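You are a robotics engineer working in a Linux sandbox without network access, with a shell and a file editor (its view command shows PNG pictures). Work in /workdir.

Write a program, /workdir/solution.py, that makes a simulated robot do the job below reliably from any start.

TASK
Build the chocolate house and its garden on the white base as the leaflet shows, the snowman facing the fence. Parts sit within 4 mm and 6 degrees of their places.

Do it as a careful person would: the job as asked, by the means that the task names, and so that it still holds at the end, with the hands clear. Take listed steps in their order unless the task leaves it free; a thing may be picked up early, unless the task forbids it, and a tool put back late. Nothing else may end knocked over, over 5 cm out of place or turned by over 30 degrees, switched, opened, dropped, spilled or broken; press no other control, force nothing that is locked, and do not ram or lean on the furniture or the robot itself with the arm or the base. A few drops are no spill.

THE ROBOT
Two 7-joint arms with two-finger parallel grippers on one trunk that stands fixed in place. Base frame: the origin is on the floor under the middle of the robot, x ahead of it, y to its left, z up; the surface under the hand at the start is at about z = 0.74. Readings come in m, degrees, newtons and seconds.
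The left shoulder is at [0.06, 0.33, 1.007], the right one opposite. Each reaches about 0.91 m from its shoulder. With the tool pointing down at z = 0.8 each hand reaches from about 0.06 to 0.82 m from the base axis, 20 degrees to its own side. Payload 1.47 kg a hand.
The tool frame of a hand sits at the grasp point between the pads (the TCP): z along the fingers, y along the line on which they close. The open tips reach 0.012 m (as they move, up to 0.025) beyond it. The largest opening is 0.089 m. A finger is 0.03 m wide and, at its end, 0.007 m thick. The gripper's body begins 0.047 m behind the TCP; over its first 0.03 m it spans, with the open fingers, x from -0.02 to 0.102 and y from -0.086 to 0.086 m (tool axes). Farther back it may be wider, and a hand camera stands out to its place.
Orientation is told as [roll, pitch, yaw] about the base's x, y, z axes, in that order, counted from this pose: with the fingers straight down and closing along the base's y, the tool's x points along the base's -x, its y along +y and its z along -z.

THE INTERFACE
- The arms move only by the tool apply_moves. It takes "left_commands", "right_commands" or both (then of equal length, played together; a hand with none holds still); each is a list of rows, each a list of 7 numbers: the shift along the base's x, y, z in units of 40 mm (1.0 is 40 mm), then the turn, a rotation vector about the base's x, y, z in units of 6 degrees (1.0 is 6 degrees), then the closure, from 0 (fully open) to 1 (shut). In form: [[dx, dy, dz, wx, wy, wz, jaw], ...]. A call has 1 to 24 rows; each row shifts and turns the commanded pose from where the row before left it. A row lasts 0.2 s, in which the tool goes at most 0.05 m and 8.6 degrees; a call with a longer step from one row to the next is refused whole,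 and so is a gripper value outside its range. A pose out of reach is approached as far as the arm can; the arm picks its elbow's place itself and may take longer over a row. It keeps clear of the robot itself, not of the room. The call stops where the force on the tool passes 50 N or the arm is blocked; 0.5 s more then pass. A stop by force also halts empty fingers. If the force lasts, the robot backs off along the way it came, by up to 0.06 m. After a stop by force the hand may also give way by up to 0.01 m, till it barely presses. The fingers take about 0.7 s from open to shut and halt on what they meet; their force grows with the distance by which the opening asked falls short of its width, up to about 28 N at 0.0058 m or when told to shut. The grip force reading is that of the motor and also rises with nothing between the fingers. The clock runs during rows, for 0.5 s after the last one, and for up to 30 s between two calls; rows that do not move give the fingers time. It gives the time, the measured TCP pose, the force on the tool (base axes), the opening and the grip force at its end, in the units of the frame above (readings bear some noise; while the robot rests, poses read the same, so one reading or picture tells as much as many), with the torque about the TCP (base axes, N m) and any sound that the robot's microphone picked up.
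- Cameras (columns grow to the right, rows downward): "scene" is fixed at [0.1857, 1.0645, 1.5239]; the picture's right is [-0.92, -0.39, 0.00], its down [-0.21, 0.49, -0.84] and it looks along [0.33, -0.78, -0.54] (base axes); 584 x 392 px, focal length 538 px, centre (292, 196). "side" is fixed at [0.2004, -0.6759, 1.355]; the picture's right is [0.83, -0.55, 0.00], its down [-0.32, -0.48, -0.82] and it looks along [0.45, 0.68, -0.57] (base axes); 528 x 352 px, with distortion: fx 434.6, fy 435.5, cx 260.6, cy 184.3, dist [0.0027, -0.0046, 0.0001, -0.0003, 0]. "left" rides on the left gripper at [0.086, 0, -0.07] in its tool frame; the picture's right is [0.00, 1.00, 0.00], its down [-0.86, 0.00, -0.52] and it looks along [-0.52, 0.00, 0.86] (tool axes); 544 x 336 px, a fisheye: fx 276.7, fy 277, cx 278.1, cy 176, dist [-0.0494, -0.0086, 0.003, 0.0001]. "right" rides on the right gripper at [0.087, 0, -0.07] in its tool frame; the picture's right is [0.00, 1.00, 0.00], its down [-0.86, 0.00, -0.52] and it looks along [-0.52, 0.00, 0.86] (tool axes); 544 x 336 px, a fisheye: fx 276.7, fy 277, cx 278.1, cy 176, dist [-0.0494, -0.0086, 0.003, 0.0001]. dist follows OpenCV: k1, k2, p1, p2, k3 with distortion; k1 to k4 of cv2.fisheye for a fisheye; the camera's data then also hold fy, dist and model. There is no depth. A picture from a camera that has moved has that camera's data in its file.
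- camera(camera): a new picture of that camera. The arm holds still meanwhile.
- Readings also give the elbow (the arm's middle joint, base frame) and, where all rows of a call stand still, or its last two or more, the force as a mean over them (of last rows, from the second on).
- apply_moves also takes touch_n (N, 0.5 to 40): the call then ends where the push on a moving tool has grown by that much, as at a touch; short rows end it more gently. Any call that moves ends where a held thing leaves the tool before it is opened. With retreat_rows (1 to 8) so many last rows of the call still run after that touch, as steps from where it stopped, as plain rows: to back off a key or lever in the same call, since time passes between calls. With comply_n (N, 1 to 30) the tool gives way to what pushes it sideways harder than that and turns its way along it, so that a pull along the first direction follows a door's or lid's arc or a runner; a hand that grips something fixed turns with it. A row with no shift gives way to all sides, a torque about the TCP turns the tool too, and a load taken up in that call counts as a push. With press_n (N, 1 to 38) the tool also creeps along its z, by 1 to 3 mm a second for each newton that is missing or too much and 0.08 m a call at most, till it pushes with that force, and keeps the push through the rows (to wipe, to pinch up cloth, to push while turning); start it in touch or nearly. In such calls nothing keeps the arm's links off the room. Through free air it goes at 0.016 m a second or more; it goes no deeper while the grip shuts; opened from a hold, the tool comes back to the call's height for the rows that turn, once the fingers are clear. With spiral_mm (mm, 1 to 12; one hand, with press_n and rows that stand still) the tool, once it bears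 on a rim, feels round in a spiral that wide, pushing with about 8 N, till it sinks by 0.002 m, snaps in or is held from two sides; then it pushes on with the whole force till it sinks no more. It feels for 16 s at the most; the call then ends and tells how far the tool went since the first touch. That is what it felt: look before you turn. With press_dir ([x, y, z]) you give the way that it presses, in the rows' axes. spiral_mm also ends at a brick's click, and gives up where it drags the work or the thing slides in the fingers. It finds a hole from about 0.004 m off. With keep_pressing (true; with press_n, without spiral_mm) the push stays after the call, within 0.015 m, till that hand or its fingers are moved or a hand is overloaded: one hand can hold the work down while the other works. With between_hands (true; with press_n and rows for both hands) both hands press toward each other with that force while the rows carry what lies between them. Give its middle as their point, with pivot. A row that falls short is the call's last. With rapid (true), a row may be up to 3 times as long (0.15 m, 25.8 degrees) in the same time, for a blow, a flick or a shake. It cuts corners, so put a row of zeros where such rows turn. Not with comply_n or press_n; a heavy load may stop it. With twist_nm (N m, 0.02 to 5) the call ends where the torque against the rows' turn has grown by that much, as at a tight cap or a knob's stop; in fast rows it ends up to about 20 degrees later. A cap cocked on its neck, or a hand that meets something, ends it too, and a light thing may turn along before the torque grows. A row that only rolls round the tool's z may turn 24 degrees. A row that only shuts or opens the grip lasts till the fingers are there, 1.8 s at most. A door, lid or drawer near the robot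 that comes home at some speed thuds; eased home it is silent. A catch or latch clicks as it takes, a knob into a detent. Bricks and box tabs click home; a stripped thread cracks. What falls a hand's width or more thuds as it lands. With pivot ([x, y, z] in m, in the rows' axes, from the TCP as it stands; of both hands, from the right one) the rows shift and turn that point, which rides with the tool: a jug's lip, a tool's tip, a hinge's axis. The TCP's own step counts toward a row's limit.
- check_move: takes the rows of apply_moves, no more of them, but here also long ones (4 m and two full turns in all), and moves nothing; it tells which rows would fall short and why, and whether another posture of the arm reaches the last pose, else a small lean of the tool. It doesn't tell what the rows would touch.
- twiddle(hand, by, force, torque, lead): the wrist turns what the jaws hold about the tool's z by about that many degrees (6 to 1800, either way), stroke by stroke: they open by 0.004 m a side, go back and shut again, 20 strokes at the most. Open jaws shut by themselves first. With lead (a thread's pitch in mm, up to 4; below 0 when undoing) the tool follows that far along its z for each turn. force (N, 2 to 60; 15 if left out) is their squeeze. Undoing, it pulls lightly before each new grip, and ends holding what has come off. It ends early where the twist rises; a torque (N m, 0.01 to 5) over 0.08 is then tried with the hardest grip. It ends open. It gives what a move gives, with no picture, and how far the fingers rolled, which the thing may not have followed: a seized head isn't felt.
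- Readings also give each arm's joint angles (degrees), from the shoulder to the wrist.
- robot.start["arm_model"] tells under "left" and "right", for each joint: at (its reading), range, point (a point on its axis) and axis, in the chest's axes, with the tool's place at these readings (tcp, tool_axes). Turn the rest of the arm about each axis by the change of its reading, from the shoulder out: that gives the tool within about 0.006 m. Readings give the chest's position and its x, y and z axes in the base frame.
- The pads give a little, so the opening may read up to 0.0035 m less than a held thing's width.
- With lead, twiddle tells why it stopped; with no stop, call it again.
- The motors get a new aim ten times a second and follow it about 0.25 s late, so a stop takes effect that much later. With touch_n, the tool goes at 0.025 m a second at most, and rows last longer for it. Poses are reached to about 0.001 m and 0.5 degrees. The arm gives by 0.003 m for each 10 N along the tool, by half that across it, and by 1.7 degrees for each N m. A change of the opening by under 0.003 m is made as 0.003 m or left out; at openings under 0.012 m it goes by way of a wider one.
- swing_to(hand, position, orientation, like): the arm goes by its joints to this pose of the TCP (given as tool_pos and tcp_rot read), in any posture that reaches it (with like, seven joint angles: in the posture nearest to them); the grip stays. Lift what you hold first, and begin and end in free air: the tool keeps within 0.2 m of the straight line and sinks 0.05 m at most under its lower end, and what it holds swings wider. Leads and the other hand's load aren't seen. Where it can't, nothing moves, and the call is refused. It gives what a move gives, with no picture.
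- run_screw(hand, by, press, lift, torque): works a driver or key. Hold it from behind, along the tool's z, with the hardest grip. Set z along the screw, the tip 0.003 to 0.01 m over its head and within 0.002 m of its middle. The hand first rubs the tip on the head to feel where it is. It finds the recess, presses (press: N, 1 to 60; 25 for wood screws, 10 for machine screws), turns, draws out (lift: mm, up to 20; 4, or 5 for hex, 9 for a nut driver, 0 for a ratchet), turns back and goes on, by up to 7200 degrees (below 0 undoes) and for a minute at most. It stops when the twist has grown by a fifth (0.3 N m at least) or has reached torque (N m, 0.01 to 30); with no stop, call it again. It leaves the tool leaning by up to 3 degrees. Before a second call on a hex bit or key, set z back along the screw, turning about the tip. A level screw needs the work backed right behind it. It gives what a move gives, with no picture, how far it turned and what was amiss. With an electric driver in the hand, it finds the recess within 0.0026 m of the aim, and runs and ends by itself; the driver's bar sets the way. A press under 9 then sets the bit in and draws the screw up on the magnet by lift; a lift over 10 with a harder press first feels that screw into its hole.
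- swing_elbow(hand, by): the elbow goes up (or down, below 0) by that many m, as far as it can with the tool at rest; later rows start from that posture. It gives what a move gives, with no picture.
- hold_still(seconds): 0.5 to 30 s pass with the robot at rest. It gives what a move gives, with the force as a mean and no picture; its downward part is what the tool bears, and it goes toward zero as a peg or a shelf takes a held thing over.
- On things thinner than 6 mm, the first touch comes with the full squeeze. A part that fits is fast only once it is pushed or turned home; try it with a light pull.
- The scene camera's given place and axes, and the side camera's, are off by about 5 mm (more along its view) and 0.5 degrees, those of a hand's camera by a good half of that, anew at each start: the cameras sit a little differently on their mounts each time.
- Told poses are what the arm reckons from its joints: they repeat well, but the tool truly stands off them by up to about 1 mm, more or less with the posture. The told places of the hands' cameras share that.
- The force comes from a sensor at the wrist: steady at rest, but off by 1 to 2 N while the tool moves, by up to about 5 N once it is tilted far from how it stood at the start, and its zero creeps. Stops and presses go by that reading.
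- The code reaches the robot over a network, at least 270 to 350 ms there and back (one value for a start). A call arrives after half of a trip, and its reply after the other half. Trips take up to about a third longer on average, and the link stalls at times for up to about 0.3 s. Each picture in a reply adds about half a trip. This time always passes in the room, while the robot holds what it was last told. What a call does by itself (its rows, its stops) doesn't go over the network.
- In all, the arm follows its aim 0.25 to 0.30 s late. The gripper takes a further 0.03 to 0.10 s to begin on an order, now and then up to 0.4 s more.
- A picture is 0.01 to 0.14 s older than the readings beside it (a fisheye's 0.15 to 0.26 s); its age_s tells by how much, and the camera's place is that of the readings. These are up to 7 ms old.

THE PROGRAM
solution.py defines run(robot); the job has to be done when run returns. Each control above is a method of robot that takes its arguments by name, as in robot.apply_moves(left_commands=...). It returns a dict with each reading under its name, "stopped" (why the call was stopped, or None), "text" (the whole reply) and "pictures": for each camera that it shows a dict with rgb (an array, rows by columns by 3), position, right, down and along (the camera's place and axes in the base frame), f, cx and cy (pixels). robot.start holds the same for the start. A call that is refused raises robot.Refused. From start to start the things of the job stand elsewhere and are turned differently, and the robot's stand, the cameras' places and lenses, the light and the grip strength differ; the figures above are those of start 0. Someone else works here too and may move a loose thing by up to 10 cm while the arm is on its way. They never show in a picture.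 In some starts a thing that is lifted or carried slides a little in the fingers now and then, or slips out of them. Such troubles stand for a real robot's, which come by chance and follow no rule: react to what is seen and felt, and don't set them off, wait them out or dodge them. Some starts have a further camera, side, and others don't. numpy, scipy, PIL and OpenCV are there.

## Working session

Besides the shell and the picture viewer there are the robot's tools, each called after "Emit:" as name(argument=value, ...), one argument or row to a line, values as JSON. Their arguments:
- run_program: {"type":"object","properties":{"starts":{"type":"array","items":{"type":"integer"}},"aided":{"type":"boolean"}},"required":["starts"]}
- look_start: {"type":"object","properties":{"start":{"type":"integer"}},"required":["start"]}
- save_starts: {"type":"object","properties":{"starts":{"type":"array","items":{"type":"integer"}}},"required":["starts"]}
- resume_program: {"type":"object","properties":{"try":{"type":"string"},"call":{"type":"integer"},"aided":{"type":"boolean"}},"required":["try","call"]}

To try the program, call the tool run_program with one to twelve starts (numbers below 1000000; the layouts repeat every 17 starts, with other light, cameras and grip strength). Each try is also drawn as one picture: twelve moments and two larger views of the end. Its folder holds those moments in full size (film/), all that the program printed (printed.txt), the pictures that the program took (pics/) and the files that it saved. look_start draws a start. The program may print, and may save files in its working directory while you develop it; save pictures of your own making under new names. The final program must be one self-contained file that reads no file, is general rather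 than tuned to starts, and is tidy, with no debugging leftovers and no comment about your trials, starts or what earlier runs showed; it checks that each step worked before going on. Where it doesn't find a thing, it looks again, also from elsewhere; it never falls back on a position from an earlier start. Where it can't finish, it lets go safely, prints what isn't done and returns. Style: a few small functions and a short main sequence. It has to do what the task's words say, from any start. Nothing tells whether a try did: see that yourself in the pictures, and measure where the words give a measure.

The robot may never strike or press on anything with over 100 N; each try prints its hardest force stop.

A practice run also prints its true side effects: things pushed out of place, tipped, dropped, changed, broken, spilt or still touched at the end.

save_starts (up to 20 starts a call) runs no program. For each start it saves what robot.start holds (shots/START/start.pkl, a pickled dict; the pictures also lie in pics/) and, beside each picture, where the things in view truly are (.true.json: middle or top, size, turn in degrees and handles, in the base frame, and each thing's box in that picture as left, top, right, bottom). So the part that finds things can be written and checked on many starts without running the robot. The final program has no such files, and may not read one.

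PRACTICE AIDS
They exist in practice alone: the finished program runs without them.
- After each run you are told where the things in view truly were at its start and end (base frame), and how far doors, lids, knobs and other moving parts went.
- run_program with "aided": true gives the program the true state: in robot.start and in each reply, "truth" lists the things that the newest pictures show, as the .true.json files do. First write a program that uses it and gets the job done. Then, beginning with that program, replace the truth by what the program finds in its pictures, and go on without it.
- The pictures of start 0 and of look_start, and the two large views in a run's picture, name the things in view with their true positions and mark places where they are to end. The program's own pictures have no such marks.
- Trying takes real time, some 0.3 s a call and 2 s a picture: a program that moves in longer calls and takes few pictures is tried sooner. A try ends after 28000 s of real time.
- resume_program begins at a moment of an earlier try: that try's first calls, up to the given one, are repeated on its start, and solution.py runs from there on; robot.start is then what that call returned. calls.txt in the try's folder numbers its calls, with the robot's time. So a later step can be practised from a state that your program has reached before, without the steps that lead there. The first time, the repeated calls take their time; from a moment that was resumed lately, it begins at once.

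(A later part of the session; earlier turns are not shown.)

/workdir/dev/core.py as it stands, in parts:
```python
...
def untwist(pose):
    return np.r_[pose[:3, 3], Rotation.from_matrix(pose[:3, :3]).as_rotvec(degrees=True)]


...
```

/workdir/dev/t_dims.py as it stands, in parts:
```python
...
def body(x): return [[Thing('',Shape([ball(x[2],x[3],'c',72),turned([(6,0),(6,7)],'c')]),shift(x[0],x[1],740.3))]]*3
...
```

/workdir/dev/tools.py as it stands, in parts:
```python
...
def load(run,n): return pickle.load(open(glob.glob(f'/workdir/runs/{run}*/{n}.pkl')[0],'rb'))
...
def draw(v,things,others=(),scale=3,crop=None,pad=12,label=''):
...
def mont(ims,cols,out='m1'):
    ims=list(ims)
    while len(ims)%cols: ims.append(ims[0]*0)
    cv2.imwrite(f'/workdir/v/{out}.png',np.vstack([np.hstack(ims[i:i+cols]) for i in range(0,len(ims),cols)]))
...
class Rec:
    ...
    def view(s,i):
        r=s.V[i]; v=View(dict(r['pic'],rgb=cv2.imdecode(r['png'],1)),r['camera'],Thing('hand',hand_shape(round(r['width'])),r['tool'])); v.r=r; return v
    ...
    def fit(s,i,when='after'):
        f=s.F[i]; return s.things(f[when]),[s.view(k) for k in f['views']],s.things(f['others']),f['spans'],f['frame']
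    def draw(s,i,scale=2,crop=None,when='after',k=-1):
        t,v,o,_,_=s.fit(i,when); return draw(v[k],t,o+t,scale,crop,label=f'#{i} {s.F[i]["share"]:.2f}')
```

```bash
cd /workdir; cat src/h_job.py dev/hook.py dev/tools.py dev/x5.py
```

```text
# ---------------------------------------------------------------- taking a part

def grasp(move):
    return move.part.pose @ move.start_turn @ move.hold.pose


def approach(scene, move):
    """Bring the hand before a part and measure it from two sides; tell whether it lies as the move assumes."""
    arm, part, planned = move.arm, move.part, move.part.pose

    def as_planned(views):
        faced = not part.kind.face or part.kind.face(part, views, scene.things) or not move.final
        return faced and norm(gap(planned, part.pose)) < 15

    sides = bearing(-planned[:3, 1]) + np.array([-30, 30]) if part.kind is HEADS else bearing(grasp(move)[:3, 0]) + np.array([-90, 90])
    arm.opening = move.hold.opening
    aside = scene.look_at(arm, part.middle, sides)
    scene.measure(part, [aside], 12 if part.upright else 3)
    if not as_planned([aside]):
        return False
    arm.travel(grasp(move) @ shift(0, 0, -45))
    ahead = arm.look()
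    if part.upright:
        scene.measure(part, [ahead], 4)
    scene.measure(part, [aside, ahead], 2)
    return as_planned([aside, ahead])


def pick(scene, move):
    """Take a part and lift it clear."""
    arm, part, hold, tool = move.arm, move.part, move.hold, grasp(move)
    if arm.line(tool, stride=10, touch_n=7):
        arm.line(arm.pose @ shift(0, 0, -1.2))
    reached = norm(gap(arm.pose, tool)) < 3.5
    if reached:
        arm.grip(hold.width - part.kind.give if part.kind.give else 0)
    if not (reached and arm.grips(hold.width)):
        arm.grip(hold.opening)
        arm.line(arm.pose @ shift(0, 0, -45), stride=10)
        raise Trouble(f"the {part.name} wasn't caught")
    arm.look()
    arm.part, arm.hold, part.carrier = part, hold, Thing("pads", None, np.eye(4), arm)
    part.local = twist(untwist(inv(arm.pose) @ tool) * (1, 0, 1, 0, 1, 0)) @ inv(hold.pose)
    arm.line(shift(0, 0, 14) @ arm.pose, stride=5)
    arm.line(shift(0, 0, 100) @ arm.pose)
    check_hold(scene, arm, arm.look())


def check_hold(scene, arm, view):
    """See that the part is still in the hand, and how it lies there."""
    part = arm.part
    if (abs(arm.width - arm.hold.width) > 3 or arm.squeeze < 0.7) and not arm.grips(arm.hold.width):
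        raise Lost(arm.forget())
    if part.kind in (BODIES, HEADS, ROOFS):
        fit(part, [view], scene.things, (0, 0, 8, 0, 0, 0))
    fit(part.carrier, [view], scene.things, (0, 0.5, 0, 0.2, 0, 0.2) if part.upright else (2, 1, 2, 1, 3, 1), [part])


# ---------------------------------------------------------------- setting it in its place

HOVER = 20.0


def seat_pose(move):
    return move.carrier.pose @ move.seat if move.carrier else move.seat


def tool_for(move, place):
    """Where the tool must be for the held part to stand at a place in its seat's frame."""
    return seat_pose(move) @ shift(*place) @ inv(move.part.pose) @ move.arm.pose


def offset(move):
    """Where the part is, seen from its seat."""
    return untwist(inv(seat_pose(move)) @ move.part.pose)


def sight(scene, move, doubt):
    """Look at the held part and the base together."""
    view = move.arm.look()
    check_hold(scene, move.arm, view)
    if move.carrier:
        scene.measure(move.carrier, [view], doubt)


def aim(scene, move, place):
    """Bring the held part exactly to a place over its seat."""
    for _ in range(3):
        sight(scene, move, 4)
        error = offset(move) - np.r_[place, 0, 0, 0]
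        move.arm.nudge(tool_for(move, place))
        if norm(error[:2]) < 1.5 and norm(error[3:]) < 1.2:
            return


def lower(scene, move, feel_round):
    """Lower the held part till it bears, feeling round for the opening if asked; tell whether it went in."""
    arm, part, kind, down = move.arm, move.part, move.part.kind, -seat_pose(move)[:3, 2]
    arm.line(shift(*down * (offset(move)[2] + 1)) @ arm.pose, stride=1.5, touch_n=4 if kind.give else 7)
    if kind in (BODIES, HEADS):
        check_hold(scene, arm, arm.look())
    if offset(move)[2] > kind.depth + 1.5:
        part.pose = shift(*down * (offset(move)[2] - kind.depth)) @ part.pose
    if feel_round and offset(move)[2] > kind.depth - 2.5:
        arm.play([np.zeros(6)] * 2, press_n=10, spiral_mm=3, press_dir=down.tolist())
    return offset(move)[2] < kind.depth - 2.5 or not move.carrier


def set_in(scene, move):
    """Put the held part into its seat; where it meets the rim, try again a little to the side."""
    arm, kind = move.arm, move.part.kind
    slide = kind.slide * move.final
    for attempt in range(7):
        aside = carry(turn("z", 137 * attempt), np.array([0.7 * (attempt > 1), 0, 0]))
        aim(scene, move, aside + (-slide, 0, HOVER))
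        if lower(scene, move, attempt > 2 and not kind.give and not slide):
            if slide:
                height = offset(move)[2] + 0.7
                arm.line(tool_for(move, (-slide, 0, height)), tool_for(move, (-0.5, 0, height)), stride=1, touch_n=5)
            return
        arm.line(shift(*seat_pose(move)[:3, 2] * (HOVER - offset(move)[2])) @ arm.pose, stride=5)
    raise Trouble(f"the {kind.name} would not go in")


def place(scene, move):
    """Carry the held part to its seat, set it in, let go and see that it stays."""
    arm, part, kind = move.arm, move.part, move.part.kind
    rise = scene.base.pose[:3, :3] @ kind.slant * max(35, scene.table + 105 - seat_pose(move)[2, 3])
    over = (-kind.slide * move.final, 0, HOVER)
    scene.use(arm)
    arm.travel(shift(*rise) @ tool_for(move, over))
    sight(scene, move, 12)
    arm.line(shift(*rise) @ tool_for(move, over), tool_for(move, over), stride=10, touch_n=7)
    set_in(scene, move)
    arm.forget()
    arm.grip(move.hold.release)
    part.carrier, part.local, part.upright = move.carrier, move.seat, True
    arm.line(arm.pose @ shift(0, 0, -45), stride=10)
    if fit(part, [arm.look()], scene.things, part.spans(3)) < PRESENT:
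        raise Lost(part)


def sits(scene, part, seat):
    """Whether a part has been let go in its seat."""
    errors = [untwist(inv(scene.base.pose @ seat @ spin) @ part.pose) for spin in part.kind.turns]
    telling = part.shape.telling | (part.kind is HEADS)
    return (not any(arm.part is part for arm in scene.arms)
            and any(norm(error[:3]) < 3.5 and norm(error[3:] * telling) < 5 for error in errors))


# ---------------------------------------------------------------- the job

def build(scene, kind):
    """Fill one vacant seat with a part of this kind."""
    part, seat = choose(scene, kind)
    for _ in range(24):
        if sits(scene, part, seat):
            part.put_on(scene.base)
            part.seat = seat
            return
        move = plan(scene, part, seat)
        try:
            if move.arm.part:
                place(scene, move)
            elif approach(scene, move):
                pick(scene, move)
        except Lost as lost:
            part.setbacks[move.arm, move.hold, move.final] += 0.3
            scene.find_again(lost.thing)
        except Trouble:
            part.setbacks[move.arm, move.hold, move.final] += 5 if move.arm.part else 1
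    raise Trouble(f"the {part.name} would not go into its place")


def withdraw(scene):
    """Set down whatever is still held, and take both hands away."""
    for arm in sorted(scene.arms, key=lambda arm: arm.pose[2, 3]):
        for carrier, rest in rests(scene, arm.part, None) if arm.part else []:
            move = best_move(scene, arm.part, None, carrier, rest, final=False) if arm.part else NO_MOVE
            with contextlib.suppress(Trouble):
                if move.arm:
                    place(scene, move)
        with contextlib.suppress(Trouble):
            arm.park()


def run(robot):
    scene = Scene(robot)
    try:
        scene.explore()
        for kind in LEAFLET:
            while vacant(scene, kind):
                build(scene, kind)
    except Trouble as trouble:
        print(f"Stopped: {trouble}. Not in place:", ", ".join(kind.name for kind in LEAFLET for _ in vacant(scene, kind)))
    withdraw(scene)


# ======== dev hook
import pickle as _pk, time as _time, traceback as _tb
np.set_printoptions(precision=2, suppress=True, linewidth=200)
NOTES=[]; LOG=[]; STATES={}; _views=[]; _t0=_time.time(); _CLOCK=[0]; _ROB=[None]
_SH={id(v):k for k,v in list(globals().items()) if isinstance(v,Shape)}
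_KN={id(v):k for k,v in list(globals().items()) if isinstance(v,Kind)}
def _th(t): return (t.name,_SH.get(id(t.shape)),None if t.pose is None else t.pose.copy())
_logf=open('log.txt','w')
def dbg(*a): print('%.0f'%_CLOCK[0],*a,file=_logf,flush=True)
class _Rob:
    def __init__(s,r): s._r=r; s.start=r.start; s.Refused=r.Refused; s.last=r.start; s.n=0; s.npic=0
    def __getattr__(s,n):
        f=getattr(s._r,n)
        def g(**k):
            try: r=f(**k)
            except s.Refused as e: dbg('   refused',n,str(e)[:200]); raise
            s.n+=1
            if n=='camera': s.pic=r; s.npic+=1
            elif 'time_s' in r:
                s.last=r; _CLOCK[0]=r['time_s']
                ex=[l for l in r['text'].split('\n') if l and not l.startswith(('left_','right_','chest','time_s','left joints','right joints','truth','stops so far'))]
                if ex: dbg('   call',s.n,n,{a:b for a,b in k.items() if 'commands' not in a and a!='press_dir'},' | '.join(ex).replace('the force on the tool changed by as much as was asked; the commanded pose now lies on the row\'s line, as far along as the tool got','TOUCH')[:300])
            return r
        return g
_look=Arm.look
def _look2(self,*a,**k):
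    v=_look(self,*a,**k); r=self.robot.pic; p=r['pictures'][self.side]
    v.idx=len(_views); v.truth=r.get('truth'); v.call=self.robot.n
    _views.append(dict(png=cv2.imencode('.png',p['rgb'])[1],pic={k:x for k,x in p.items() if k!='rgb'},camera=v.camera.copy(),tool=v.hand.pose.copy(),width=self.width,side=self.side,truth=v.truth,call=v.call,t=_CLOCK[0]))
    return v
Arm.look=_look2
_fit=fit
def fit(thing,views,others,spans,traced=None,**k):
    things=traced or [thing]; p0=thing.pose; before=[_th(t) for t in things]; sh=_fit(thing,views,others,spans,traced,**k)
    LOG.append(dict(before=before,after=[_th(t) for t in things],views=[v.idx for v in views],others=[_th(t) for t in others if t not in things],spans=spans,frame=p0,share=sh))
    dbg('   fit#%d'%(len(LOG)-1),thing.name,len(things),'v',[v.idx for v in views],'share %.2f'%sh,untwist(inv(p0)@thing.pose))
    return sh
_TN={'gable':'gable wall','side wall':'side wall','door':'door slab','tree':'fir tree','fence':'fence panel','roof':'roof slab','candy stick':'candy stick',"snowman's body":'snowman body','wafer':'wafer roll','base':'snow base'}
def _tr(part,truth):
    ts=[t for t in truth or [] if t['name']==_TN.get(part.name)]
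    if not ts: return None
    t=min(ts,key=lambda t:norm(np.array(t['centre'])*1e3-part.middle))
    return '%s tilt %s dyaw %.1f'%(((np.array(t['centre'])*1e3-part.middle)@part.pose[:3,:3]).round(1),t['tilt'],(t['yaw']-bearing(part.pose[:3,0])+90)%180-90)
def _wrap(owner,name,after,before=None):
    f=owner[name] if isinstance(owner,dict) else getattr(owner,name)
    def g(*a,**k):
        t0=_time.process_time()
        if before: before(*a)
        try: r=f(*a,**k)
        except Trouble as e:
            if not getattr(e,'told',0): e.told=1; dbg('TROUBLE in',name,e); NOTES.append('<%d %s: %s>'%(_CLOCK[0],name,str(e).replace('is not where it was','lost')[4:]))
            raise
        if after: after(r,_time.process_time()-t0,*a)
        return r
    if isinstance(owner,dict): owner[name]=g
    else: setattr(owner,name,g)
def _state(sc):
    return dict(table=sc.table,back=sc.back,mounts=[(a.mount,a.told_mount,a.opening) for a in sc.arms],
      things=[(t.name,_KN[id(t.kind)] if isinstance(t,Part) else None,_SH[id(t.shape)],t.local if t.carrier in sc.things else t.pose,sc.things.index(t.carrier) if t.carrier in sc.things else None,t.upright,
               next((i for i,s in enumerate(t.kind.seats) if s is t.seat),None) if isinstance(t,Part) else None) for t in sc.things])
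def _restore(sc,st):
    G=globals(); sc.table,sc.back=st['table'],st['back']; sc.things=[]
    for a,(m,t,o) in zip(sc.arms,st['mounts']): a.mount,a.told_mount,a.opening=m,t,o
    for n,k,sh,loc,c,up,seat in st['things']:
        t=Part(G[k],loc) if k else Thing(n,G[sh],loc); t.upright=up; sc.things.append(t)
        if seat is not None: t.seat=t.kind.seats[seat]
    for t,row in zip(sc.things,st['things']): t.carrier=None if row[4] is None else sc.things[row[4]]
    sc.base=sc.things[0]
def _save(sc,label): STATES[_ROB[0].n]=(label,_state(sc))
_G=globals(); _tries=[0]
_wrap(_G,'build',lambda r,dt,sc,k:dbg('DONE',k.name),lambda sc,k:(_save(sc,k.name),dbg('BUILD',k.name,'after call',_ROB[0].n)))
_wrap(_G,'plan',lambda m,dt,sc,p,s:dbg('plan',p.name,m.arm.side,'cost %.2f hold %d'%(m.cost,p.kind.holds.index(m.hold)),'final' if m.final else 'rest '+('slot' if m.carrier else 'table'),'held' if m.arm.part else '','%.1fs'%dt))
_wrap(_G,'approach',lambda r,dt,sc,m:dbg('approach',r,'truth',_tr(m.part,_views[-1]['truth'])))
_wrap(_G,'pick',None)
_wrap(Arm,'grips',lambda r,dt,a,w:dbg('  grips',r,'%.1f mm %.1f N'%(a.width,a.squeeze)))
_wrap(_G,'check_hold',lambda r,dt,sc,a,v:dbg('  truth-held',_tr(a.part,v.truth),'w %.1f sq %.1f'%(a.width,a.squeeze)))
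_wrap(_G,'aim',lambda r,dt,sc,m,p:dbg('aimed',offset(m)))
def _low(r,dt,sc,m,f): _tries[0]+=1; dbg('lowered',r,offset(m),np.array(_ROB[0].last[m.arm.side+'_wrist_force']))
_wrap(_G,'lower',_low)
def _set(r,dt,sc,m): NOTES.append('%s%s%s%d'%('' if m.final else '*',m.part.name[-4:],m.arm.side[0].upper(),_tries[0])); dbg('set',offset(m))
_wrap(_G,'set_in',_set,lambda *a:_tries.__setitem__(0,0))
_wrap(_G,'place',lambda r,dt,sc,m:dbg('placed',offset(m),'truth',_tr(m.part,_views[-1]['truth'])))
_wrap(_G,'feel_height',lambda r,dt,*a:dbg('felt %.2f'%r))
_wrap(_G,'calibrate',lambda r,dt,a,b:dbg('calibrated',a.side,untwist(inv(a.told_mount)@a.mount),untwist(b.pose)))
_wrap(Scene,'find',lambda r,dt,sc,t,v,*a:dbg('found',t.name,untwist(t.pose),'upright' if t.upright else 'FALLEN','%.1fs'%dt,'truth',_tr(t,sum([x['truth'] or [] for x in _views[-3:]],[]))),lambda sc,t,v,*a:(dbg('find',t.name,'views',[x.idx for x in v]),LOG.append(dict(find=sc.things.index(t),state=_state(sc),views=[x.idx for x in v],share=0,after=[],before=[],others=[]))))
_wrap(Scene,'look_round',None,lambda sc,p:(dbg('look round',p),NOTES.append('o')))
_run=run
def run(robot):
    R=_ROB[0]=_Rob(robot)
    try: (globals().get('experiment') or _run)(R)
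    except Exception: print(_tb.format_exc()[-600:])
    print(' '.join(NOTES)); print('calls',R.n,'pics',R.npic,'sim %.0f real %.0f'%(_CLOCK[0],_time.time()-_t0))
    _pk.dump(dict(views=_views,fits=LOG,states=STATES),open('rec.pkl','wb'))
import sys; sys.path.insert(0,'/workdir/dev')
from core import *
import pickle, glob, json, time
np.set_printoptions(precision=2, suppress=True, linewidth=170)
def load(run,n): return pickle.load(open(glob.glob(f'/workdir/runs/{run}*/{n}.pkl')[0],'rb'))
MOUNT0=shift(86.4,0,-70.1)@turn('y',-31.1)@turn('z',90)
CORR0={'left':twist([0.67,1.7,1.47,-.05,.04,-.01]),'right':twist([2.8,4.4,-5.1,-.16,-.28,-.22])}
def toolof(r,side):
    T=shift(*1000*np.array(r[side+'_tool_pos'])); T[:3,:3]=Rotation.from_euler('xyz',r[side+'_tcp_rot'],degrees=True).as_matrix(); return T@DOWN
def oldview(run,n):
    d=load(run,n); cam=told_camera(d['pic']); tool=cam@inv(MOUNT0)
    if run=='003': side='left' if n[0] in 'bk' else 'right'; d['reply'][side+'_gripper_width']=.089
    else: side=min(('left','right'),key=lambda s:norm(toolof(d['reply'],s)[:3,3]-tool[:3,3]))
    v=View(d['pic'],cam@CORR0[side],Thing('hand',hand_shape(round(d['reply'][side+'_gripper_width']*1000)),tool)); v.d=d; v.side=side
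    return v
def draw(v,things,others=(),scale=3,crop=None,pad=12,label=''):
    im=cv2.resize(np.clip(v.rgb[:,:,::-1],0,255).astype(np.uint8),None,fx=scale,fy=scale,interpolation=cv2.INTER_CUBIC); al=[]
    for t in things:
        p,n=v.outline(t,list(others)); uv=(v.pixels(p)+.5)*scale-.5; al.append(uv)
        for u in uv: cv2.circle(im,(int(round(u[0])),int(round(u[1]))),1,(255,255,0),-1)
    if crop:
        al=np.concatenate(al)
        c=(al.min(0)+al.max(0))/2 if len(al) else np.array([272,168])*scale
        im=cv2.getRectSubPix(im,crop,(float(round(c[0])),float(round(c[1]))))
    im=np.ascontiguousarray(im[::-1,::-1]); cv2.putText(im,label,(3,16),0,.55,(0,255,255),2)
    return im
def mont(ims,cols,out='m1'):
    ims=list(ims)
    while len(ims)%cols: ims.append(ims[0]*0)
    cv2.imwrite(f'/workdir/v/{out}.png',np.vstack([np.hstack(ims[i:i+cols]) for i in range(0,len(ims),cols)]))
import core
class Rec:
    def __init__(s,run):
        s.dir=sorted(glob.glob(f'/workdir/runs/{run}*'),key=len)[0]; d=pickle.load(open(s.dir+'/rec.pkl','rb')); s.V,s.F=d['views'],d['fits']; s.d=d
    def view(s,i):
        r=s.V[i]; v=View(dict(r['pic'],rgb=cv2.imdecode(r['png'],1)),r['camera'],Thing('hand',hand_shape(round(r['width'])),r['tool'])); v.r=r; return v
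    def things(s,l): return [Thing(n,getattr(core,k),p) for n,k,p in l if k and p is not None]
    def fit(s,i,when='after'):
        f=s.F[i]; return s.things(f[when]),[s.view(k) for k in f['views']],s.things(f['others']),f['spans'],f['frame']
    def draw(s,i,scale=2,crop=None,when='after',k=-1):
        t,v,o,_,_=s.fit(i,when); return draw(v[k],t,o+t,scale,crop,label=f'#{i} {s.F[i]["share"]:.2f}')


LEAFLET[:]=[GABLES,ROOFS,WAFERS,BODIES,HEADS]
_b=build
def build(sc,k):
    if _CLOCK[0]>900: raise Trouble('out of time')
    _b(sc,k)
_p=plan
def plan(*a):
    if _CLOCK[0]>900: raise Trouble('out of time')
    return _p(*a)
```

```bash
cd /workdir; ls runs | tail -12; grep -n "BUILD snowman's head" runs/015_start3/log.txt; awk '/BUILD snowman.s head/{f=1} f' runs/015_start3/log.txt | cut -c1-170 | head -90
```

```text
013_start9
014_start3
014_start4
014_start9
015_start0
015_start3
015_start4
015_start9
016_start0
016_start2
016_start4
016_start6
283:570 BUILD snowman's head after call 255
570 BUILD snowman's head after call 255
570 plan snowman's head right cost 0.28 hold 101 final  0.3s
581    fit#180 snowman's head 1 v [70] share 0.83 [ 0.39 -0.29  0.    0.    0.    0.  ]
581    fit#181 snowman's head 1 v [70] share 0.83 [-0.02  0.03 -0.06  0.    0.    0.  ]
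588    fit#182 snowman's head 1 v [71] share 0.90 [0.   0.09 0.   0.   0.   0.  ]
588    fit#183 snowman's head 1 v [71] share 0.90 [-0.04  0.07 -0.09  0.    0.    0.  ]
588    fit#184 snowman's head 1 v [70, 71] share 0.86 [ 0.01 -0.04  0.    0.    0.    0.  ]
588    fit#185 snowman's head 1 v [70, 71] share 0.87 [-0.01  0.01 -0.02  0.    0.    0.  ]
588 approach True truth None
594   grips True 15.5 mm 5.7 N
599    fit#186 snowman's head 1 v [73] share 0.70 [-0.    0.    0.27  0.    0.    0.  ]
599    fit#187 pads 1 v [73] share 0.70 [-0.    0.01 -0.   -0.01  0.    0.  ]
599   truth-held None w 15.5 sq 6.0
599 plan snowman's head right cost 0.23 hold 101 final held 0.1s
611    fit#188 snowman's head 1 v [74] share 0.72 [-0.    0.   -0.01 -0.   -0.    0.  ]
611    fit#189 pads 1 v [74] share 0.81 [-0.    0.23 -0.   -0.03  0.    0.01]
611   truth-held None w 15.5 sq 5.5
611    fit#190 base 1 v [74] share 0.98 [ 0.12  0.19  0.    0.    0.   -0.03]
611    fit#191 base 1 v [74] share 0.98 [-0.11  0.06 -0.22  0.    0.    0.01]
616    fit#192 snowman's head 1 v [75] share 0.66 [-0.   -0.   -0.04 -0.   -0.   -0.  ]
616    fit#193 pads 1 v [75] share 0.70 [-0.   -0.14 -0.    0.02 -0.   -0.01]
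616   truth-held None w 15.5 sq 5.1
616    fit#194 base 1 v [75] share 0.97 [-0.19 -0.07  0.    0.    0.   -0.01]
616    fit#195 base 1 v [75] share 0.97 [ 0.05 -0.02  0.07  0.    0.   -0.  ]
619 aimed [ 0.06  0.87 20.27  0.35  0.19  0.09]
623    fit#196 snowman's head 1 v [76] share 0.68 [-0.    0.    0.04  0.    0.    0.  ]
623    fit#197 pads 1 v [76] share 0.65 [-0.   -0.05 -0.    0.01 -0.   -0.01]
623   truth-held None w 15.5 sq 5.7
623 lowered True [-0.15  0.78 -0.13  0.35  0.19  0.08] [0.9 0.1 0.7]
623 set [-0.15  0.78 -0.13  0.35  0.19  0.08]
627    fit#198 snowman's head 1 v [77] share 0.59 [ 2.46 -3.91  0.    0.    0.   -0.  ]
627 placed [ 2.46 -3.91  0.    0.    0.   -0.  ] truth None
627 plan snowman's head left cost 0.01 hold 115 final  0.6s
641    fit#199 base 1 v [78] share 0.99 [-1.44 -0.15  0.    0.    0.   -0.11]
641    fit#200 base 1 v [78] share 0.99 [ 0.06 -0.03  0.12  0.    0.   -0.  ]
641    fit#201 snowman's head 1 v [78] share 0.72 [-0.61  1.18  0.    0.    0.   -0.  ]
648    fit#202 base 1 v [79] share 0.85 [ 0.42  0.28  0.    0.    0.   -0.02]
648    fit#203 base 1 v [79] share 0.85 [ 0.01  0.    0.02  0.    0.   -0.  ]
648    fit#204 snowman's head 1 v [79] share 0.78 [1.2  1.71 0.   0.   0.   0.  ]
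648    fit#205 base 1 v [78, 79] share 0.92 [-0.31 -0.22  0.    0.    0.    0.05]
648    fit#206 base 1 v [78, 79] share 0.92 [-0.08  0.03 -0.15  0.    0.   -0.  ]
648    fit#207 snowman's head 1 v [78, 79] share 0.40 [-1.03 -0.53  0.    0.    0.   -0.  ]
648 TROUBLE in approach the snowman's head is not where it was
648 look round [538.26 109.52 802.89]
676 find base views [80, 81, 82]
676    fit#209 base 1 v [80, 82, 81] share 0.95 [-0.18 -0.11  0.    0.    0.    0.03]
676    fit#210 base 1 v [80, 82, 81] share 0.24 [-10.04  -5.42   0.     0.     0.     2.92]
676    fit#211 base 1 v [80, 82, 81] share 0.25 [11.78  9.86  0.    0.    0.   -1.67]
676    fit#212 base 1 v [80, 82, 81] share 0.28 [-0.31 10.11 -0.    0.    0.   -0.2 ]
676    fit#213 base 1 v [80, 82, 81] share 0.31 [-11.68  -9.86  -0.     0.     0.    -0.35]
676    fit#214 base 1 v [80, 82, 81] share 0.45 [ 8.21 -3.91  0.    0.    0.   -3.85]
676    fit#215 base 1 v [80, 82, 81] share 0.37 [  3.02 -14.46   0.     0.     0.     3.51]
676    fit#216 base 1 v [80, 82, 81] share 0.41 [ 8.01 -1.28  0.    0.    0.   -6.8 ]
676    fit#217 base 1 v [80, 81, 82] share 0.23 [-9.73 13.12  0.    0.    0.    3.66]
676 found base [442.6  151.43 756.39   0.     0.    -7.26] upright 3.7s truth [ 0.3  0.6 -0.4] tilt 0 dyaw 0.3
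676 look round [538.08 109.48 802.89]
707    fit#218 base 1 v [83, 84, 85] share 0.97 [ 0.01  0.14  0.    0.    0.   -0.01]
707    fit#219 base 1 v [83, 84, 85] share 0.97 [-0.04  0.01 -0.22  0.    0.   -0.01]
707    fit#220 snowman's head 1 v [83, 84, 85] share 0.40 [-0.86  2.16  0.    0.    0.    0.  ]
707 find snowman's head views [80, 81, 82]
707    fit#222 snowman's head 1 v [80, 82, 81] share 0.32 [-2.19  1.59 -0.    0.    0.   -0.  ]
707    fit#223 snowman's head 1 v [81, 80, 82] share 0.25 [-4.82 -3.26  0.    0.    0.   -0.  ]
707    fit#224 snowman's head 1 v [81, 82, 80] share 0.19 [ -4.96 -10.94  -5.07   0.71 -11.36   0.42]
707    fit#225 snowman's head 1 v [81, 82, 80] share 0.17 [-10.91  -2.62  12.13   5.35  -1.25  -0.01]
707    fit#226 snowman's head 1 v [80, 81, 82] share 0.28 [-3.19 -4.16  0.97  4.02 -4.1   0.28]
707    fit#227 snowman's head 1 v [80, 81, 82] share 0.33 [ 12.45  -2.59  -8.58  -7.58 -16.82   0.14]
707    fit#228 snowman's head 1 v [81, 82, 80] share 0.55 [ 11.26  -2.68 -13.35   4.97  -7.63   0.43]
707    fit#229 snowman's head 1 v [81, 82, 80] share 0.54 [-13.61   7.1   -2.15  -8.1    5.25  -0.04]
707    fit#230 snowman's head 1 v [80, 81, 82] share 0.29 [-3.04 -3.02  0.83  0.72  5.78 -0.35]
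707    fit#231 snowman's head 1 v [80, 81, 82] share 0.40 [ 0.62  0.54 -0.57 -0.11  9.27  0.07]
707    fit#232 snowman's head 1 v [81, 80, 82] share 0.26 [-7.94  2.93  0.   -2.69  4.76 -0.24]
707    fit#233 snowman's head 1 v [81, 80, 82] share 0.37 [  0.27   3.52 -13.28   0.31   5.45  -0.28]
707 look round [ 610.2  -198.79  838.56]
738    fit#234 snowman's head 1 v [80, 82, 81] share 0.32 [-2.19  1.59 -0.    0.    0.   -0.  ]
738    fit#235 snowman's head 1 v [88, 81, 80] share 0.42 [-6.27  2.07  0.    0.    0.   -0.  ]
738    fit#236 snowman's head 1 v [88, 81, 80] share 0.46 [-6.71 11.09  0.    0.    0.    0.  ]
738    fit#237 snowman's head 1 v [86, 88, 80] share 0.47 [-8.8 -6.4  0.   0.   0.  -0. ]
738    fit#238 snowman's head 1 v [87, 81, 80] share 0.25 [-1.53  7.77  0.    0.    0.   -0.  ]
738    fit#239 snowman's head 1 v [81, 82, 80] share 0.30 [-6.2 -3.1  0.   0.   0.  -0. ]
738    fit#240 snowman's head 1 v [88, 86, 81] share 0.41 [-12.4    3.21   7.5   -7.98   6.46   0.18]
738    fit#241 snowman's head 1 v [88, 86, 81] share 0.30 [ 11.68 -10.6  -10.31  13.5  -12.83   0.43]
738    fit#242 snowman's head 1 v [81, 80, 82] share 0.30 [-13.02  -0.11  -6.09  -7.37  13.52  -1.06]
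738    fit#243 snowman's head 1 v [81, 80, 82] share 0.27 [ 8.63 10.69 -9.14 -7.85  7.67  0.92]
738    fit#244 snowman's head 1 v [87, 80, 81] share 0.28 [-1.92 -0.66  3.   -1.44  3.96  0.  ]
738    fit#245 snowman's head 1 v [87, 80, 81] share 0.34 [ 0.96  0.73  0.87 -2.34 17.66  1.44]
738    fit#246 snowman's head 1 v [86, 80, 81] share 0.18 [ 0.14  0.73  0.57 -0.32  4.72 -0.12]
738    fit#247 snowman's head 1 v [86, 80, 81] share 0.37 [ 1.56  0.63  1.73  0.87  5.63 -0.03]
738    fit#248 snowman's head 1 v [82, 81, 80] share 0.26 [-6.46  9.5  15.29 -5.84  3.65 -0.16]
738    fit#249 snowman's head 1 v [81, 82, 80] share 0.21 [  9.24 -14.25   1.55   4.98  -2.06   0.25]
738 look round [ 552.5  -394.6   865.93]
```

```bash
cd /workdir; cat dev/x6.py; cat dev/t_plan.py dev/t_lie.py; ls start0/pics; ls runs/015_start3
```

```text
def experiment(robot):
    sc=Scene(robot); sc.explore(); Z=np.zeros(6)
    for kind,asks in ((WAFERS,(12.05,)*6+(11.6,)*6+(11.1,)*6+(12.05,)),(BODIES,(34,)*3+(33,)*5+(32.2,)*5+(34,)),(HEADS,(15,)*3+(14.2,)*5+(13.4,)*5+(15,))):
        part=sc.parts(kind)[0]
        try:
            for _ in range(4):
                m=best_move(sc,part,part.pose,None,part.pose)
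                if approach(sc,m): break
        except Trouble: continue
        A=m.arm; tool=grasp(m); A.line(tool,stride=10,touch_n=7); row=[]
        for i,b in enumerate(asks):
            A.line(tool@shift(0,0.7*(-1)**i*(i>0),0)); t0=_CLOCK[0]
            A.grip(b); out=['%.1f/%.1f@%.1f'%(A.width,A.squeeze,_CLOCK[0]-t0)]
            A.read(robot.hold_still(seconds=.5)); out.append('%.1f/%.1f'%(A.width,A.squeeze))
            s=A.play([np.eye(6)[2]*2]*2+[Z]); out.append('up%s %.1f/%.1f'%('!'*bool(s),A.width,A.squeeze))
            v=A.look(); out.append(str((_tr(part,v.truth) or '')[:16]))
            s=A.play([np.eye(6)[2]*-2]*2+[Z]); A.grip(m.hold.opening)
            dbg('SEQ',kind.name[-5:],b,' | '.join(out))
        A.line(A.pose@shift(0,0,-45),stride=10)
import sys; sys.path.insert(0,'/workdir/dev')
from t_col import *
KN={'gable wall':GABLES,'side wall':WALLS,'door slab':DOORS,'fir tree':TREES,'fence panel':FENCES,'roof slab':ROOFS,'candy stick':STICKS,'snowman body':BODIES}
HEADS_AT={0:(511,-330),1:(460,-364),2:(420,8),3:(720,-148),4:(761,-336),5:(592,-300),6:(732,-268),8:(464,-244),9:(784,-252),11:(792,-224),12:(564,-416),13:(800,-130),16:(412,-208)}
class Rob:
    def __init__(s,k): s.start=pickle.load(open(f'/workdir/shots/{k}/start.pkl','rb'))
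def true_scene(s):
    sc=Scene(Rob(s)); T=truth_things(s); g=lambda n:[t for t in T if t.name==n]
    sc.base.pose=g('snow base')[0].pose
    rack=Thing('rack',RACK,g('door slab')[0].pose@shift(0,84,10)); tray=Thing('tray',TRAY,sorted(g('fir tree'),key=lambda t:-t.pose[1,3])[0].pose@shift(47,-77,10))
    sc.things=[sc.base,rack,tray]+[Part(k,shift(x,y,-10),b) for b,l in ((rack,ON_RACK),(tray,ON_TRAY)) for k,x,y in l]+[Part(WAFERS,shift(0,-77.3),tray)]
    sc.things+=[Part(KN[t.name],t.pose) for t in g('roof slab')+g('snowman body')]+[Part(HEADS,shift(*HEADS_AT.get(s,(750,-380)),740)@turn('z',s*77))]
    sc.back=max(carry(t.pose,t.shape.points)[:,0].max() for t in sc.things)
    return sc
def play(sc,part,seat,out):
    for _ in range(3):
        try: m=plan(sc,part,seat)
        except Trouble as e: out.append('!!'+part.name[-4:]); part.carrier,part.local=sc.base,seat; break
        if m.cost>2.5: out.append('%s%s%s %.1f/h%d'%('' if m.final else '*',part.name[-4:],m.arm.side[0].upper(),m.cost,part.kind.holds.index(m.hold)))
        m.arm.part,m.arm.hold=part,m.hold; m2=plan(sc,part,seat); m.arm.part=None
        if m2.final!=m.final: out.append('(changed)')
        m=m2; part.carrier,part.local,part.upright=m.carrier,m.seat,True
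        if m.final: break
    part.seat=seat
if __name__=='__main__':
  for s in map(int,sys.argv[1:]):
    sc=true_scene(s); out=[]; t0=time.time()
    for kind in LEAFLET:
        while vacant(sc,kind) and any(t.seat is None for t in sc.parts(kind)):
            play(sc,*choose(sc,kind),out)
    print(s,'|'.join(out),'%.0fs'%(time.time()-t0),flush=True)
from t_plan import *
rng=np.random.default_rng(1)
for s in map(int,sys.argv[1:]):
    sc=true_scene(s); out=[]; t0=time.time()
    for kind in LEAFLET:
        while vacant(sc,kind):
            part,seat=choose(sc,kind)
            if kind not in (ROOFS,WAFERS):
                part.put_on(None); r={BODIES:17.7,HEADS:12.3,STICKS:5}.get(kind,3.5); p0=part.pose
                while 1:
                    c=p0[:3,3]+rng.normal(size=3)*70; c[2]=740+r
                    part.pose=shift(*c)@turn('z',rng.uniform(0,360))@turn('x',90)@shift(0,0,-part.shape.middle[2])
                    if all(part.distance(t)>2 for t in sc.things if t is not part) and c[0]<sc.back-30 and c[0]>330: break
                part.upright=False
            play(sc,part,seat,out)
    print(s,'|'.join(out),'%.0fs'%(time.time()-t0),flush=True)
000_left.json
000_left.png
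000_right.json
000_right.png
000_scene.json
000_scene.png
000_side.json
000_side.png
calls.txt
film
film.png
log.txt
pics
printed.txt
rec.pkl
solution.py
```

```bash
cd /workdir; cat > /tmp/a.py <<'E'
from tools import *
R=Rec('015_start3')
ims=[R.draw(i,4,(420,420)) for i in (184,196,198,201,204,220)]
mont(ims,3)
E
cd dev && python3 /tmp/a.py 2>&1 | tail -3 || true; PYTHONPATH=/workdir/dev python3 /tmp/a.py; ls -la /workdir/v/m1.png
```

```text
  File "/tmp/a.py", line 1, in <module>
    from tools import *
ModuleNotFoundError: No module named 'tools'
-rw-r--r-- 1 agent agent 1462719 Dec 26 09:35 /workdir/v/m1.pngTraceback (most recent call last):
  File "/tmp/a.py", line 1, in <module>
    from tools import *
  File "/workdir/dev/tools.py", line 2, in <module>
    from core import *
  File "/workdir/dev/core.py", line 10, in <module>
    import cv2
ModuleNotFoundError: No module named 'cv2'
```

```bash
cd /workdir; echo $PYTHONPATH; PYTHONPATH=$PYTHONPATH:/workdir/dev python3 /tmp/a.py; ls -la /workdir/v/m1.png; cat > /workdir/dev/py <<'E'
#!/bin/bash
PYTHONPATH=$PYTHONPATH:/workdir/dev exec python3 "$@"
E
chmod +x /workdir/dev/py
```

```text
-rw-r--r-- 1 agent agent 857338 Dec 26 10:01 /workdir/v/m1.png
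```

View /workdir/v/m1.png

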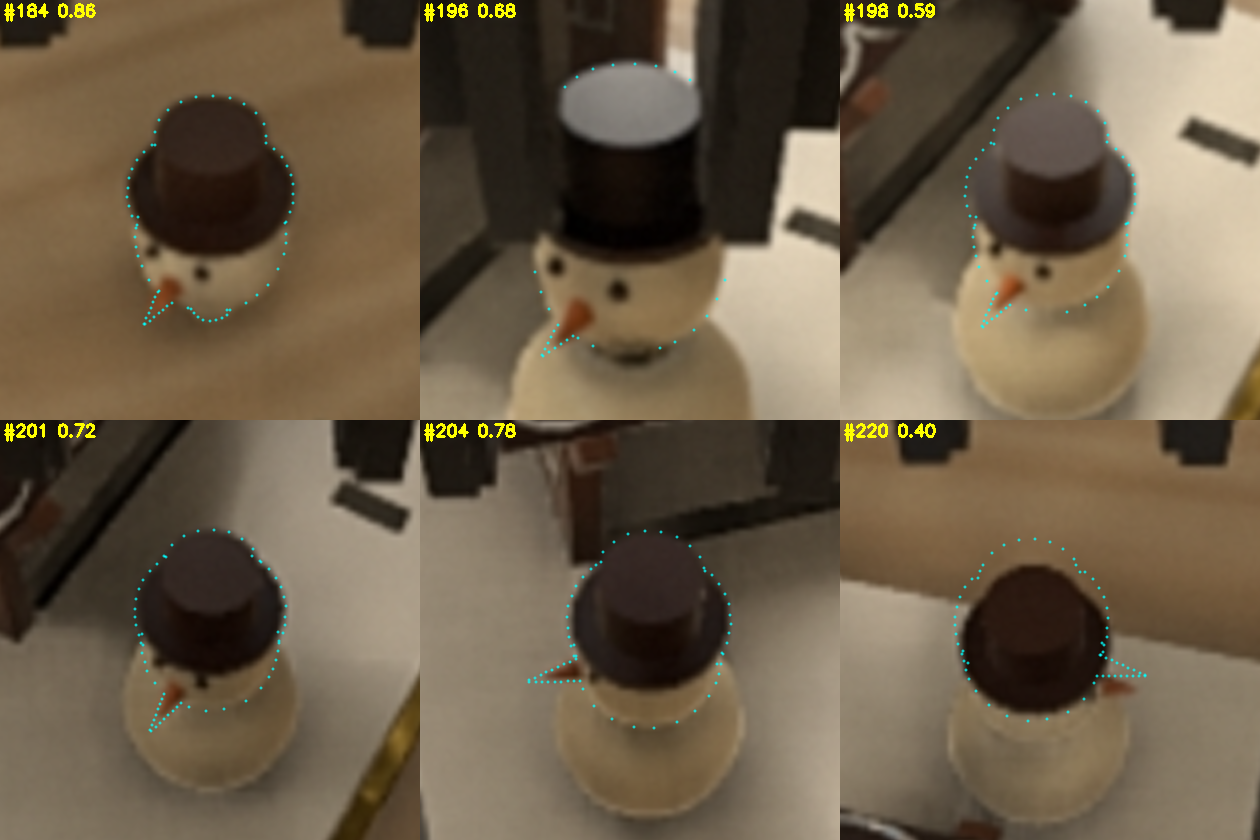

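```bash
cd /workdir; cat > /tmp/a.py <<'E'
from tools import *
R=Rec('015_start3')
for vs in ([83,84,85],[80,81,82],[78,79]):
    t,v,o,sp,fr=R.fit(220); v=[R.view(i) for i in vs]
    base=[x for x in o if x.name=='base'][0]; body=[x for x in o if 'body' in x.name][0]; h=t[0]
    fit(base,v,o+t,(2,2,2,0,0,1))
    for _ in range(2): s=fit(h,v,o+t,(4,4,6,0,0,0)); 
    print(vs,'head',s,untwist(inv(base.pose)@h.pose))
    s=fit(h,v,o+t,(1,1,1,4,4,0)); print('   head',s,untwist(inv(base.pose)@h.pose))
    s=fit(body,v,o+t,(3,3,3,0,0,0)); print('   body',s,untwist(inv(base.pose)@body.pose))
t,v,o,sp,fr=R.fit(184); h=t[0]; print(fit(h,v,o+t,(2,2,4,0,0,0)),untwist(h.pose), R.d['states'][255][1]['table'])
E
dev/py /tmp/a.py; grep -n -i "snowman" runs/015_start3/printed.txt | head; awk '/BUILD snowman.s head/{f=1} f' runs/015_start9/log.txt | cut -c1-170 | grep -v "fit#.*\(base\|pads\)" | head -40; ls shots/0/pics; python3 -c "
import json
for t in json.load(open('/workdir/shots/0/pics/000_scene.true.json'))['things'] if isinstance(json.load(open('/workdir/shots/0/pics/000_scene.true.json')),dict) else json.load(open('/workdir/shots/0/pics/000_scene.true.json')): print(t)
" | cut -c1-260
```

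```text
[83, 84, 85] head 0.7379679144385026 [ 97.56 -24.9   21.26   0.     0.    -1.  ]
   head 0.7783783783783784 [ 98.05 -24.97  21.39  -0.18  -0.92  -1.  ]
   body 0.8796296296296297 [ 97.3  -24.53  -9.69   0.     0.   -15.  ]
[80, 81, 82] head 0.7688172043010753 [ 97.66 -24.93  21.39   0.     0.    -1.  ]
   head 0.8021978021978022 [ 98.2  -24.94  21.37  -0.03  -1.22  -1.  ]
   body 0.8981481481481481 [ 97.28 -24.48  -9.67   0.     0.   -15.  ]
[78, 79] head 0.8 [ 97.34 -24.76  20.76   0.     0.    -1.04]
   head 0.8015267175572519 [ 97.87 -24.73  20.68  -0.02  -1.37  -1.04]
   body 0.8947368421052632 [ 97.39 -24.53  -9.6    0.     0.   -15.04]
0.8591549295774648 [ 719.57 -144.86  740.02   -0.     -0.   -147.99] 740.2103712154817
1:Stopped: no hand can bring the snowman's head to its place. Not in place: snowman's head
2:ableL1 ableL1 *roofL1 roofR1 roofL1 aferL1 bodyR1 headR1 <648 approach: snowman's head lost> o o o o o o <886 plan: and can bring the snowman's head to its place>
683 BUILD snowman's head after call 312
683 plan snowman's head right cost 0.50 hold 119 final  0.6s
694    fit#223 snowman's head 1 v [84] share 0.71 [-0.13 -0.18  0.    0.    0.    0.  ]
694    fit#224 snowman's head 1 v [84] share 0.71 [ 0.    0.   -0.05  0.    0.    0.  ]
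694 approach False truth None
694 plan snowman's head right cost 0.65 hold 94 final  0.3s
701    fit#225 snowman's head 1 v [85] share 0.82 [ 0.12 -0.31  0.    0.    0.    0.  ]
701    fit#226 snowman's head 1 v [85] share 0.82 [ 0.    0.   -0.05  0.    0.    0.  ]
708    fit#227 snowman's head 1 v [86] share 0.90 [ 0.03 -0.01  0.    0.    0.    0.  ]
708    fit#228 snowman's head 1 v [86] share 0.90 [-0.    0.   -0.01  0.    0.    0.  ]
708    fit#229 snowman's head 1 v [85, 86] share 0.86 [-0.01  0.    0.    0.    0.    0.  ]
708    fit#230 snowman's head 1 v [85, 86] share 0.86 [ 0.    0.01 -0.06  0.    0.    0.  ]
708 approach True truth None
715   grips True 15.6 mm 3.4 N
720    fit#231 snowman's head 1 v [88] share 0.72 [-0.    0.    0.07  0.    0.    0.  ]
720   truth-held None w 15.6 sq 3.4
720 plan snowman's head right cost 0.51 hold 94 final held 0.1s
727    fit#233 snowman's head 1 v [89] share 0.64 [-0.    0.   -0.02  0.   -0.   -0.  ]
727   truth-held None w 15.6 sq 4.0
732    fit#237 snowman's head 1 v [90] share 0.69 [ 0.    0.   -0.04  0.    0.   -0.  ]
732   truth-held None w 15.6 sq 3.8
735 aimed [ 0.33 -0.13 19.8  -0.1  -0.06  0.04]
740    fit#241 snowman's head 1 v [91] share 0.69 [ 0.   -0.    0.07  0.    0.    0.  ]
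740   truth-held None w 15.6 sq 3.4
740 lowered True [-0.21 -0.26 -1.23 -0.1  -0.08  0.03] [1.1 0.4 0. ]
740 set [-0.21 -0.26 -1.23 -0.1  -0.08  0.03]
744    fit#243 snowman's head 1 v [92] share 0.89 [-0.17 -0.97  0.    0.    0.   -0.  ]
744 placed [-0.17 -0.97  0.    0.    0.   -0.  ] truth None
744 DONE snowman's head
000_left.json
000_left.png
000_left.true.json
000_right.json
000_right.png
000_right.true.json
000_scene.json
000_scene.png
000_scene.true.json
000_side.json
000_side.png
000_side.true.json
{'name': 'snow base', 'centre': [0.586, 0.114, 0.748], 'size': [0.272, 0.192, 0.016], 'yaw': -95.0, 'tilt': 0, 'foot_top_z': [0.74, 0.756], 'box': [228, 197, 352, 285]}
{'name': 'gable wall', 'centre': [0.588, 0.344, 0.796], 'size': [0.131, 0.007, 0.1], 'yaw': -91.0, 'tilt': 0, 'foot_top_z': [0.746, 0.846], 'box': [230, 256, 263, 312]}
{'name': 'gable wall', 'centre': [0.546, 0.345, 0.796], 'size': [0.131, 0.007, 0.1], 'yaw': -91.0, 'tilt': 0, 'foot_top_z': [0.746, 0.846], 'box': [250, 261, 281, 318]}
{'name': 'side wall', 'centre': [0.504, 0.345, 0.776], 'size': [0.081, 0.007, 0.061], 'yaw': -91.0, 'tilt': 0, 'foot_top_z': [0.746, 0.807], 'box': [275, 274, 295, 321]}
{'name': 'side wall', 'centre': [0.462, 0.346, 0.776], 'size': [0.081, 0.007, 0.061], 'yaw': -91.0, 'tilt': 0, 'foot_top_z': [0.746, 0.807], 'box': [296, 280, 314, 327]}
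{'name': 'door slab', 'centre': [0.42, 0.346, 0.774], 'size': [0.028, 0.007, 0.056], 'yaw': -91.0, 'tilt': 0, 'foot_top_z': [0.746, 0.802], 'box': [321, 299, 330, 324]}
{'name': 'fir tree', 'centre': [0.686, -0.099, 0.79], 'size': [0.05, 0.007, 0.088], 'yaw': -90.0, 'tilt': 0, 'foot_top_z': [0.746, 0.834], 'box': [285, 157, 293, 184]}
{'name': 'fir tree', 'centre': [0.687, -0.193, 0.79], 'size': [0.05, 0.007, 0.088], 'yaw': -90.0, 'tilt': 0, 'foot_top_z': [0.746, 0.834], 'box': [298, 142, 306, 168]}
{'name': 'fence panel', 'centre': [0.642, -0.1, 0.766], 'size': [0.07, 0.007, 0.04], 'yaw': -90.0, 'tilt': 0, 'foot_top_z': [0.746, 0.786], 'box': [298, 170, 310, 192]}
{'name': 'fence panel', 'centre': [0.643, -0.194, 0.766], 'size': [0.07, 0.007, 0.04], 'yaw': -90.0, 'tilt': 0, 'foot_top_z': [0.746, 0.786], 'box': [311, 155, 321, 175]}
{'name': 'roof slab', 'centre': [0.767, -0.052, 0.755], 'size': [0.069, 0.122, 0.031], 'yaw': 180.0, 'tilt': 0, 'foot_top_z': [0.74, 0.771], 'box': [233, 174, 276, 202]}
{'name': 'candy stick', 'centre': [0.59, -0.075, 0.776], 'size': [0.01, 0.01, 0.06], 'yaw': -90.0, 'tilt': 0, 'foot_top_z': [0.746, 0.806], 'box': [317, 176, 321, 194]}
{'name': 'roof slab', 'centre': [0.763, 0.105, 0.755], 'size': [0.069, 0.122, 0.031], 'yaw': -161.0, 'tilt': 0, 'foot_top_z': [0.74, 0.771], 'box': [211, 203, 246, 234]}
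{'name': 'candy stick', 'centre': [0.59, -0.121, 0.776], 'size': [0.01, 0.01, 0.06], 'yaw': -90.0, 'tilt': 0, 'foot_top_z': [0.746, 0.806], 'box': [323, 168, 327, 186]}
{'name': 'wafer roll', 'centre': [0.532, -0.147, 0.762], 'size': [0.013, 0.013, 0.12], 'yaw': 0.0, 'tilt': 90, 'foot_top_z': [0.756, 0.769], 'box': [339, 170, 357, 195]}
{'name': 'snowman body', 'centre': [0.758, -0.299, 0.759], 'size': [0.035, 0.035, 0.039], 'yaw': 118.0, 'tilt': 0, 'foot_top_z': [0.74, 0.779], 'box': [288, 138, 299, 151]}
```

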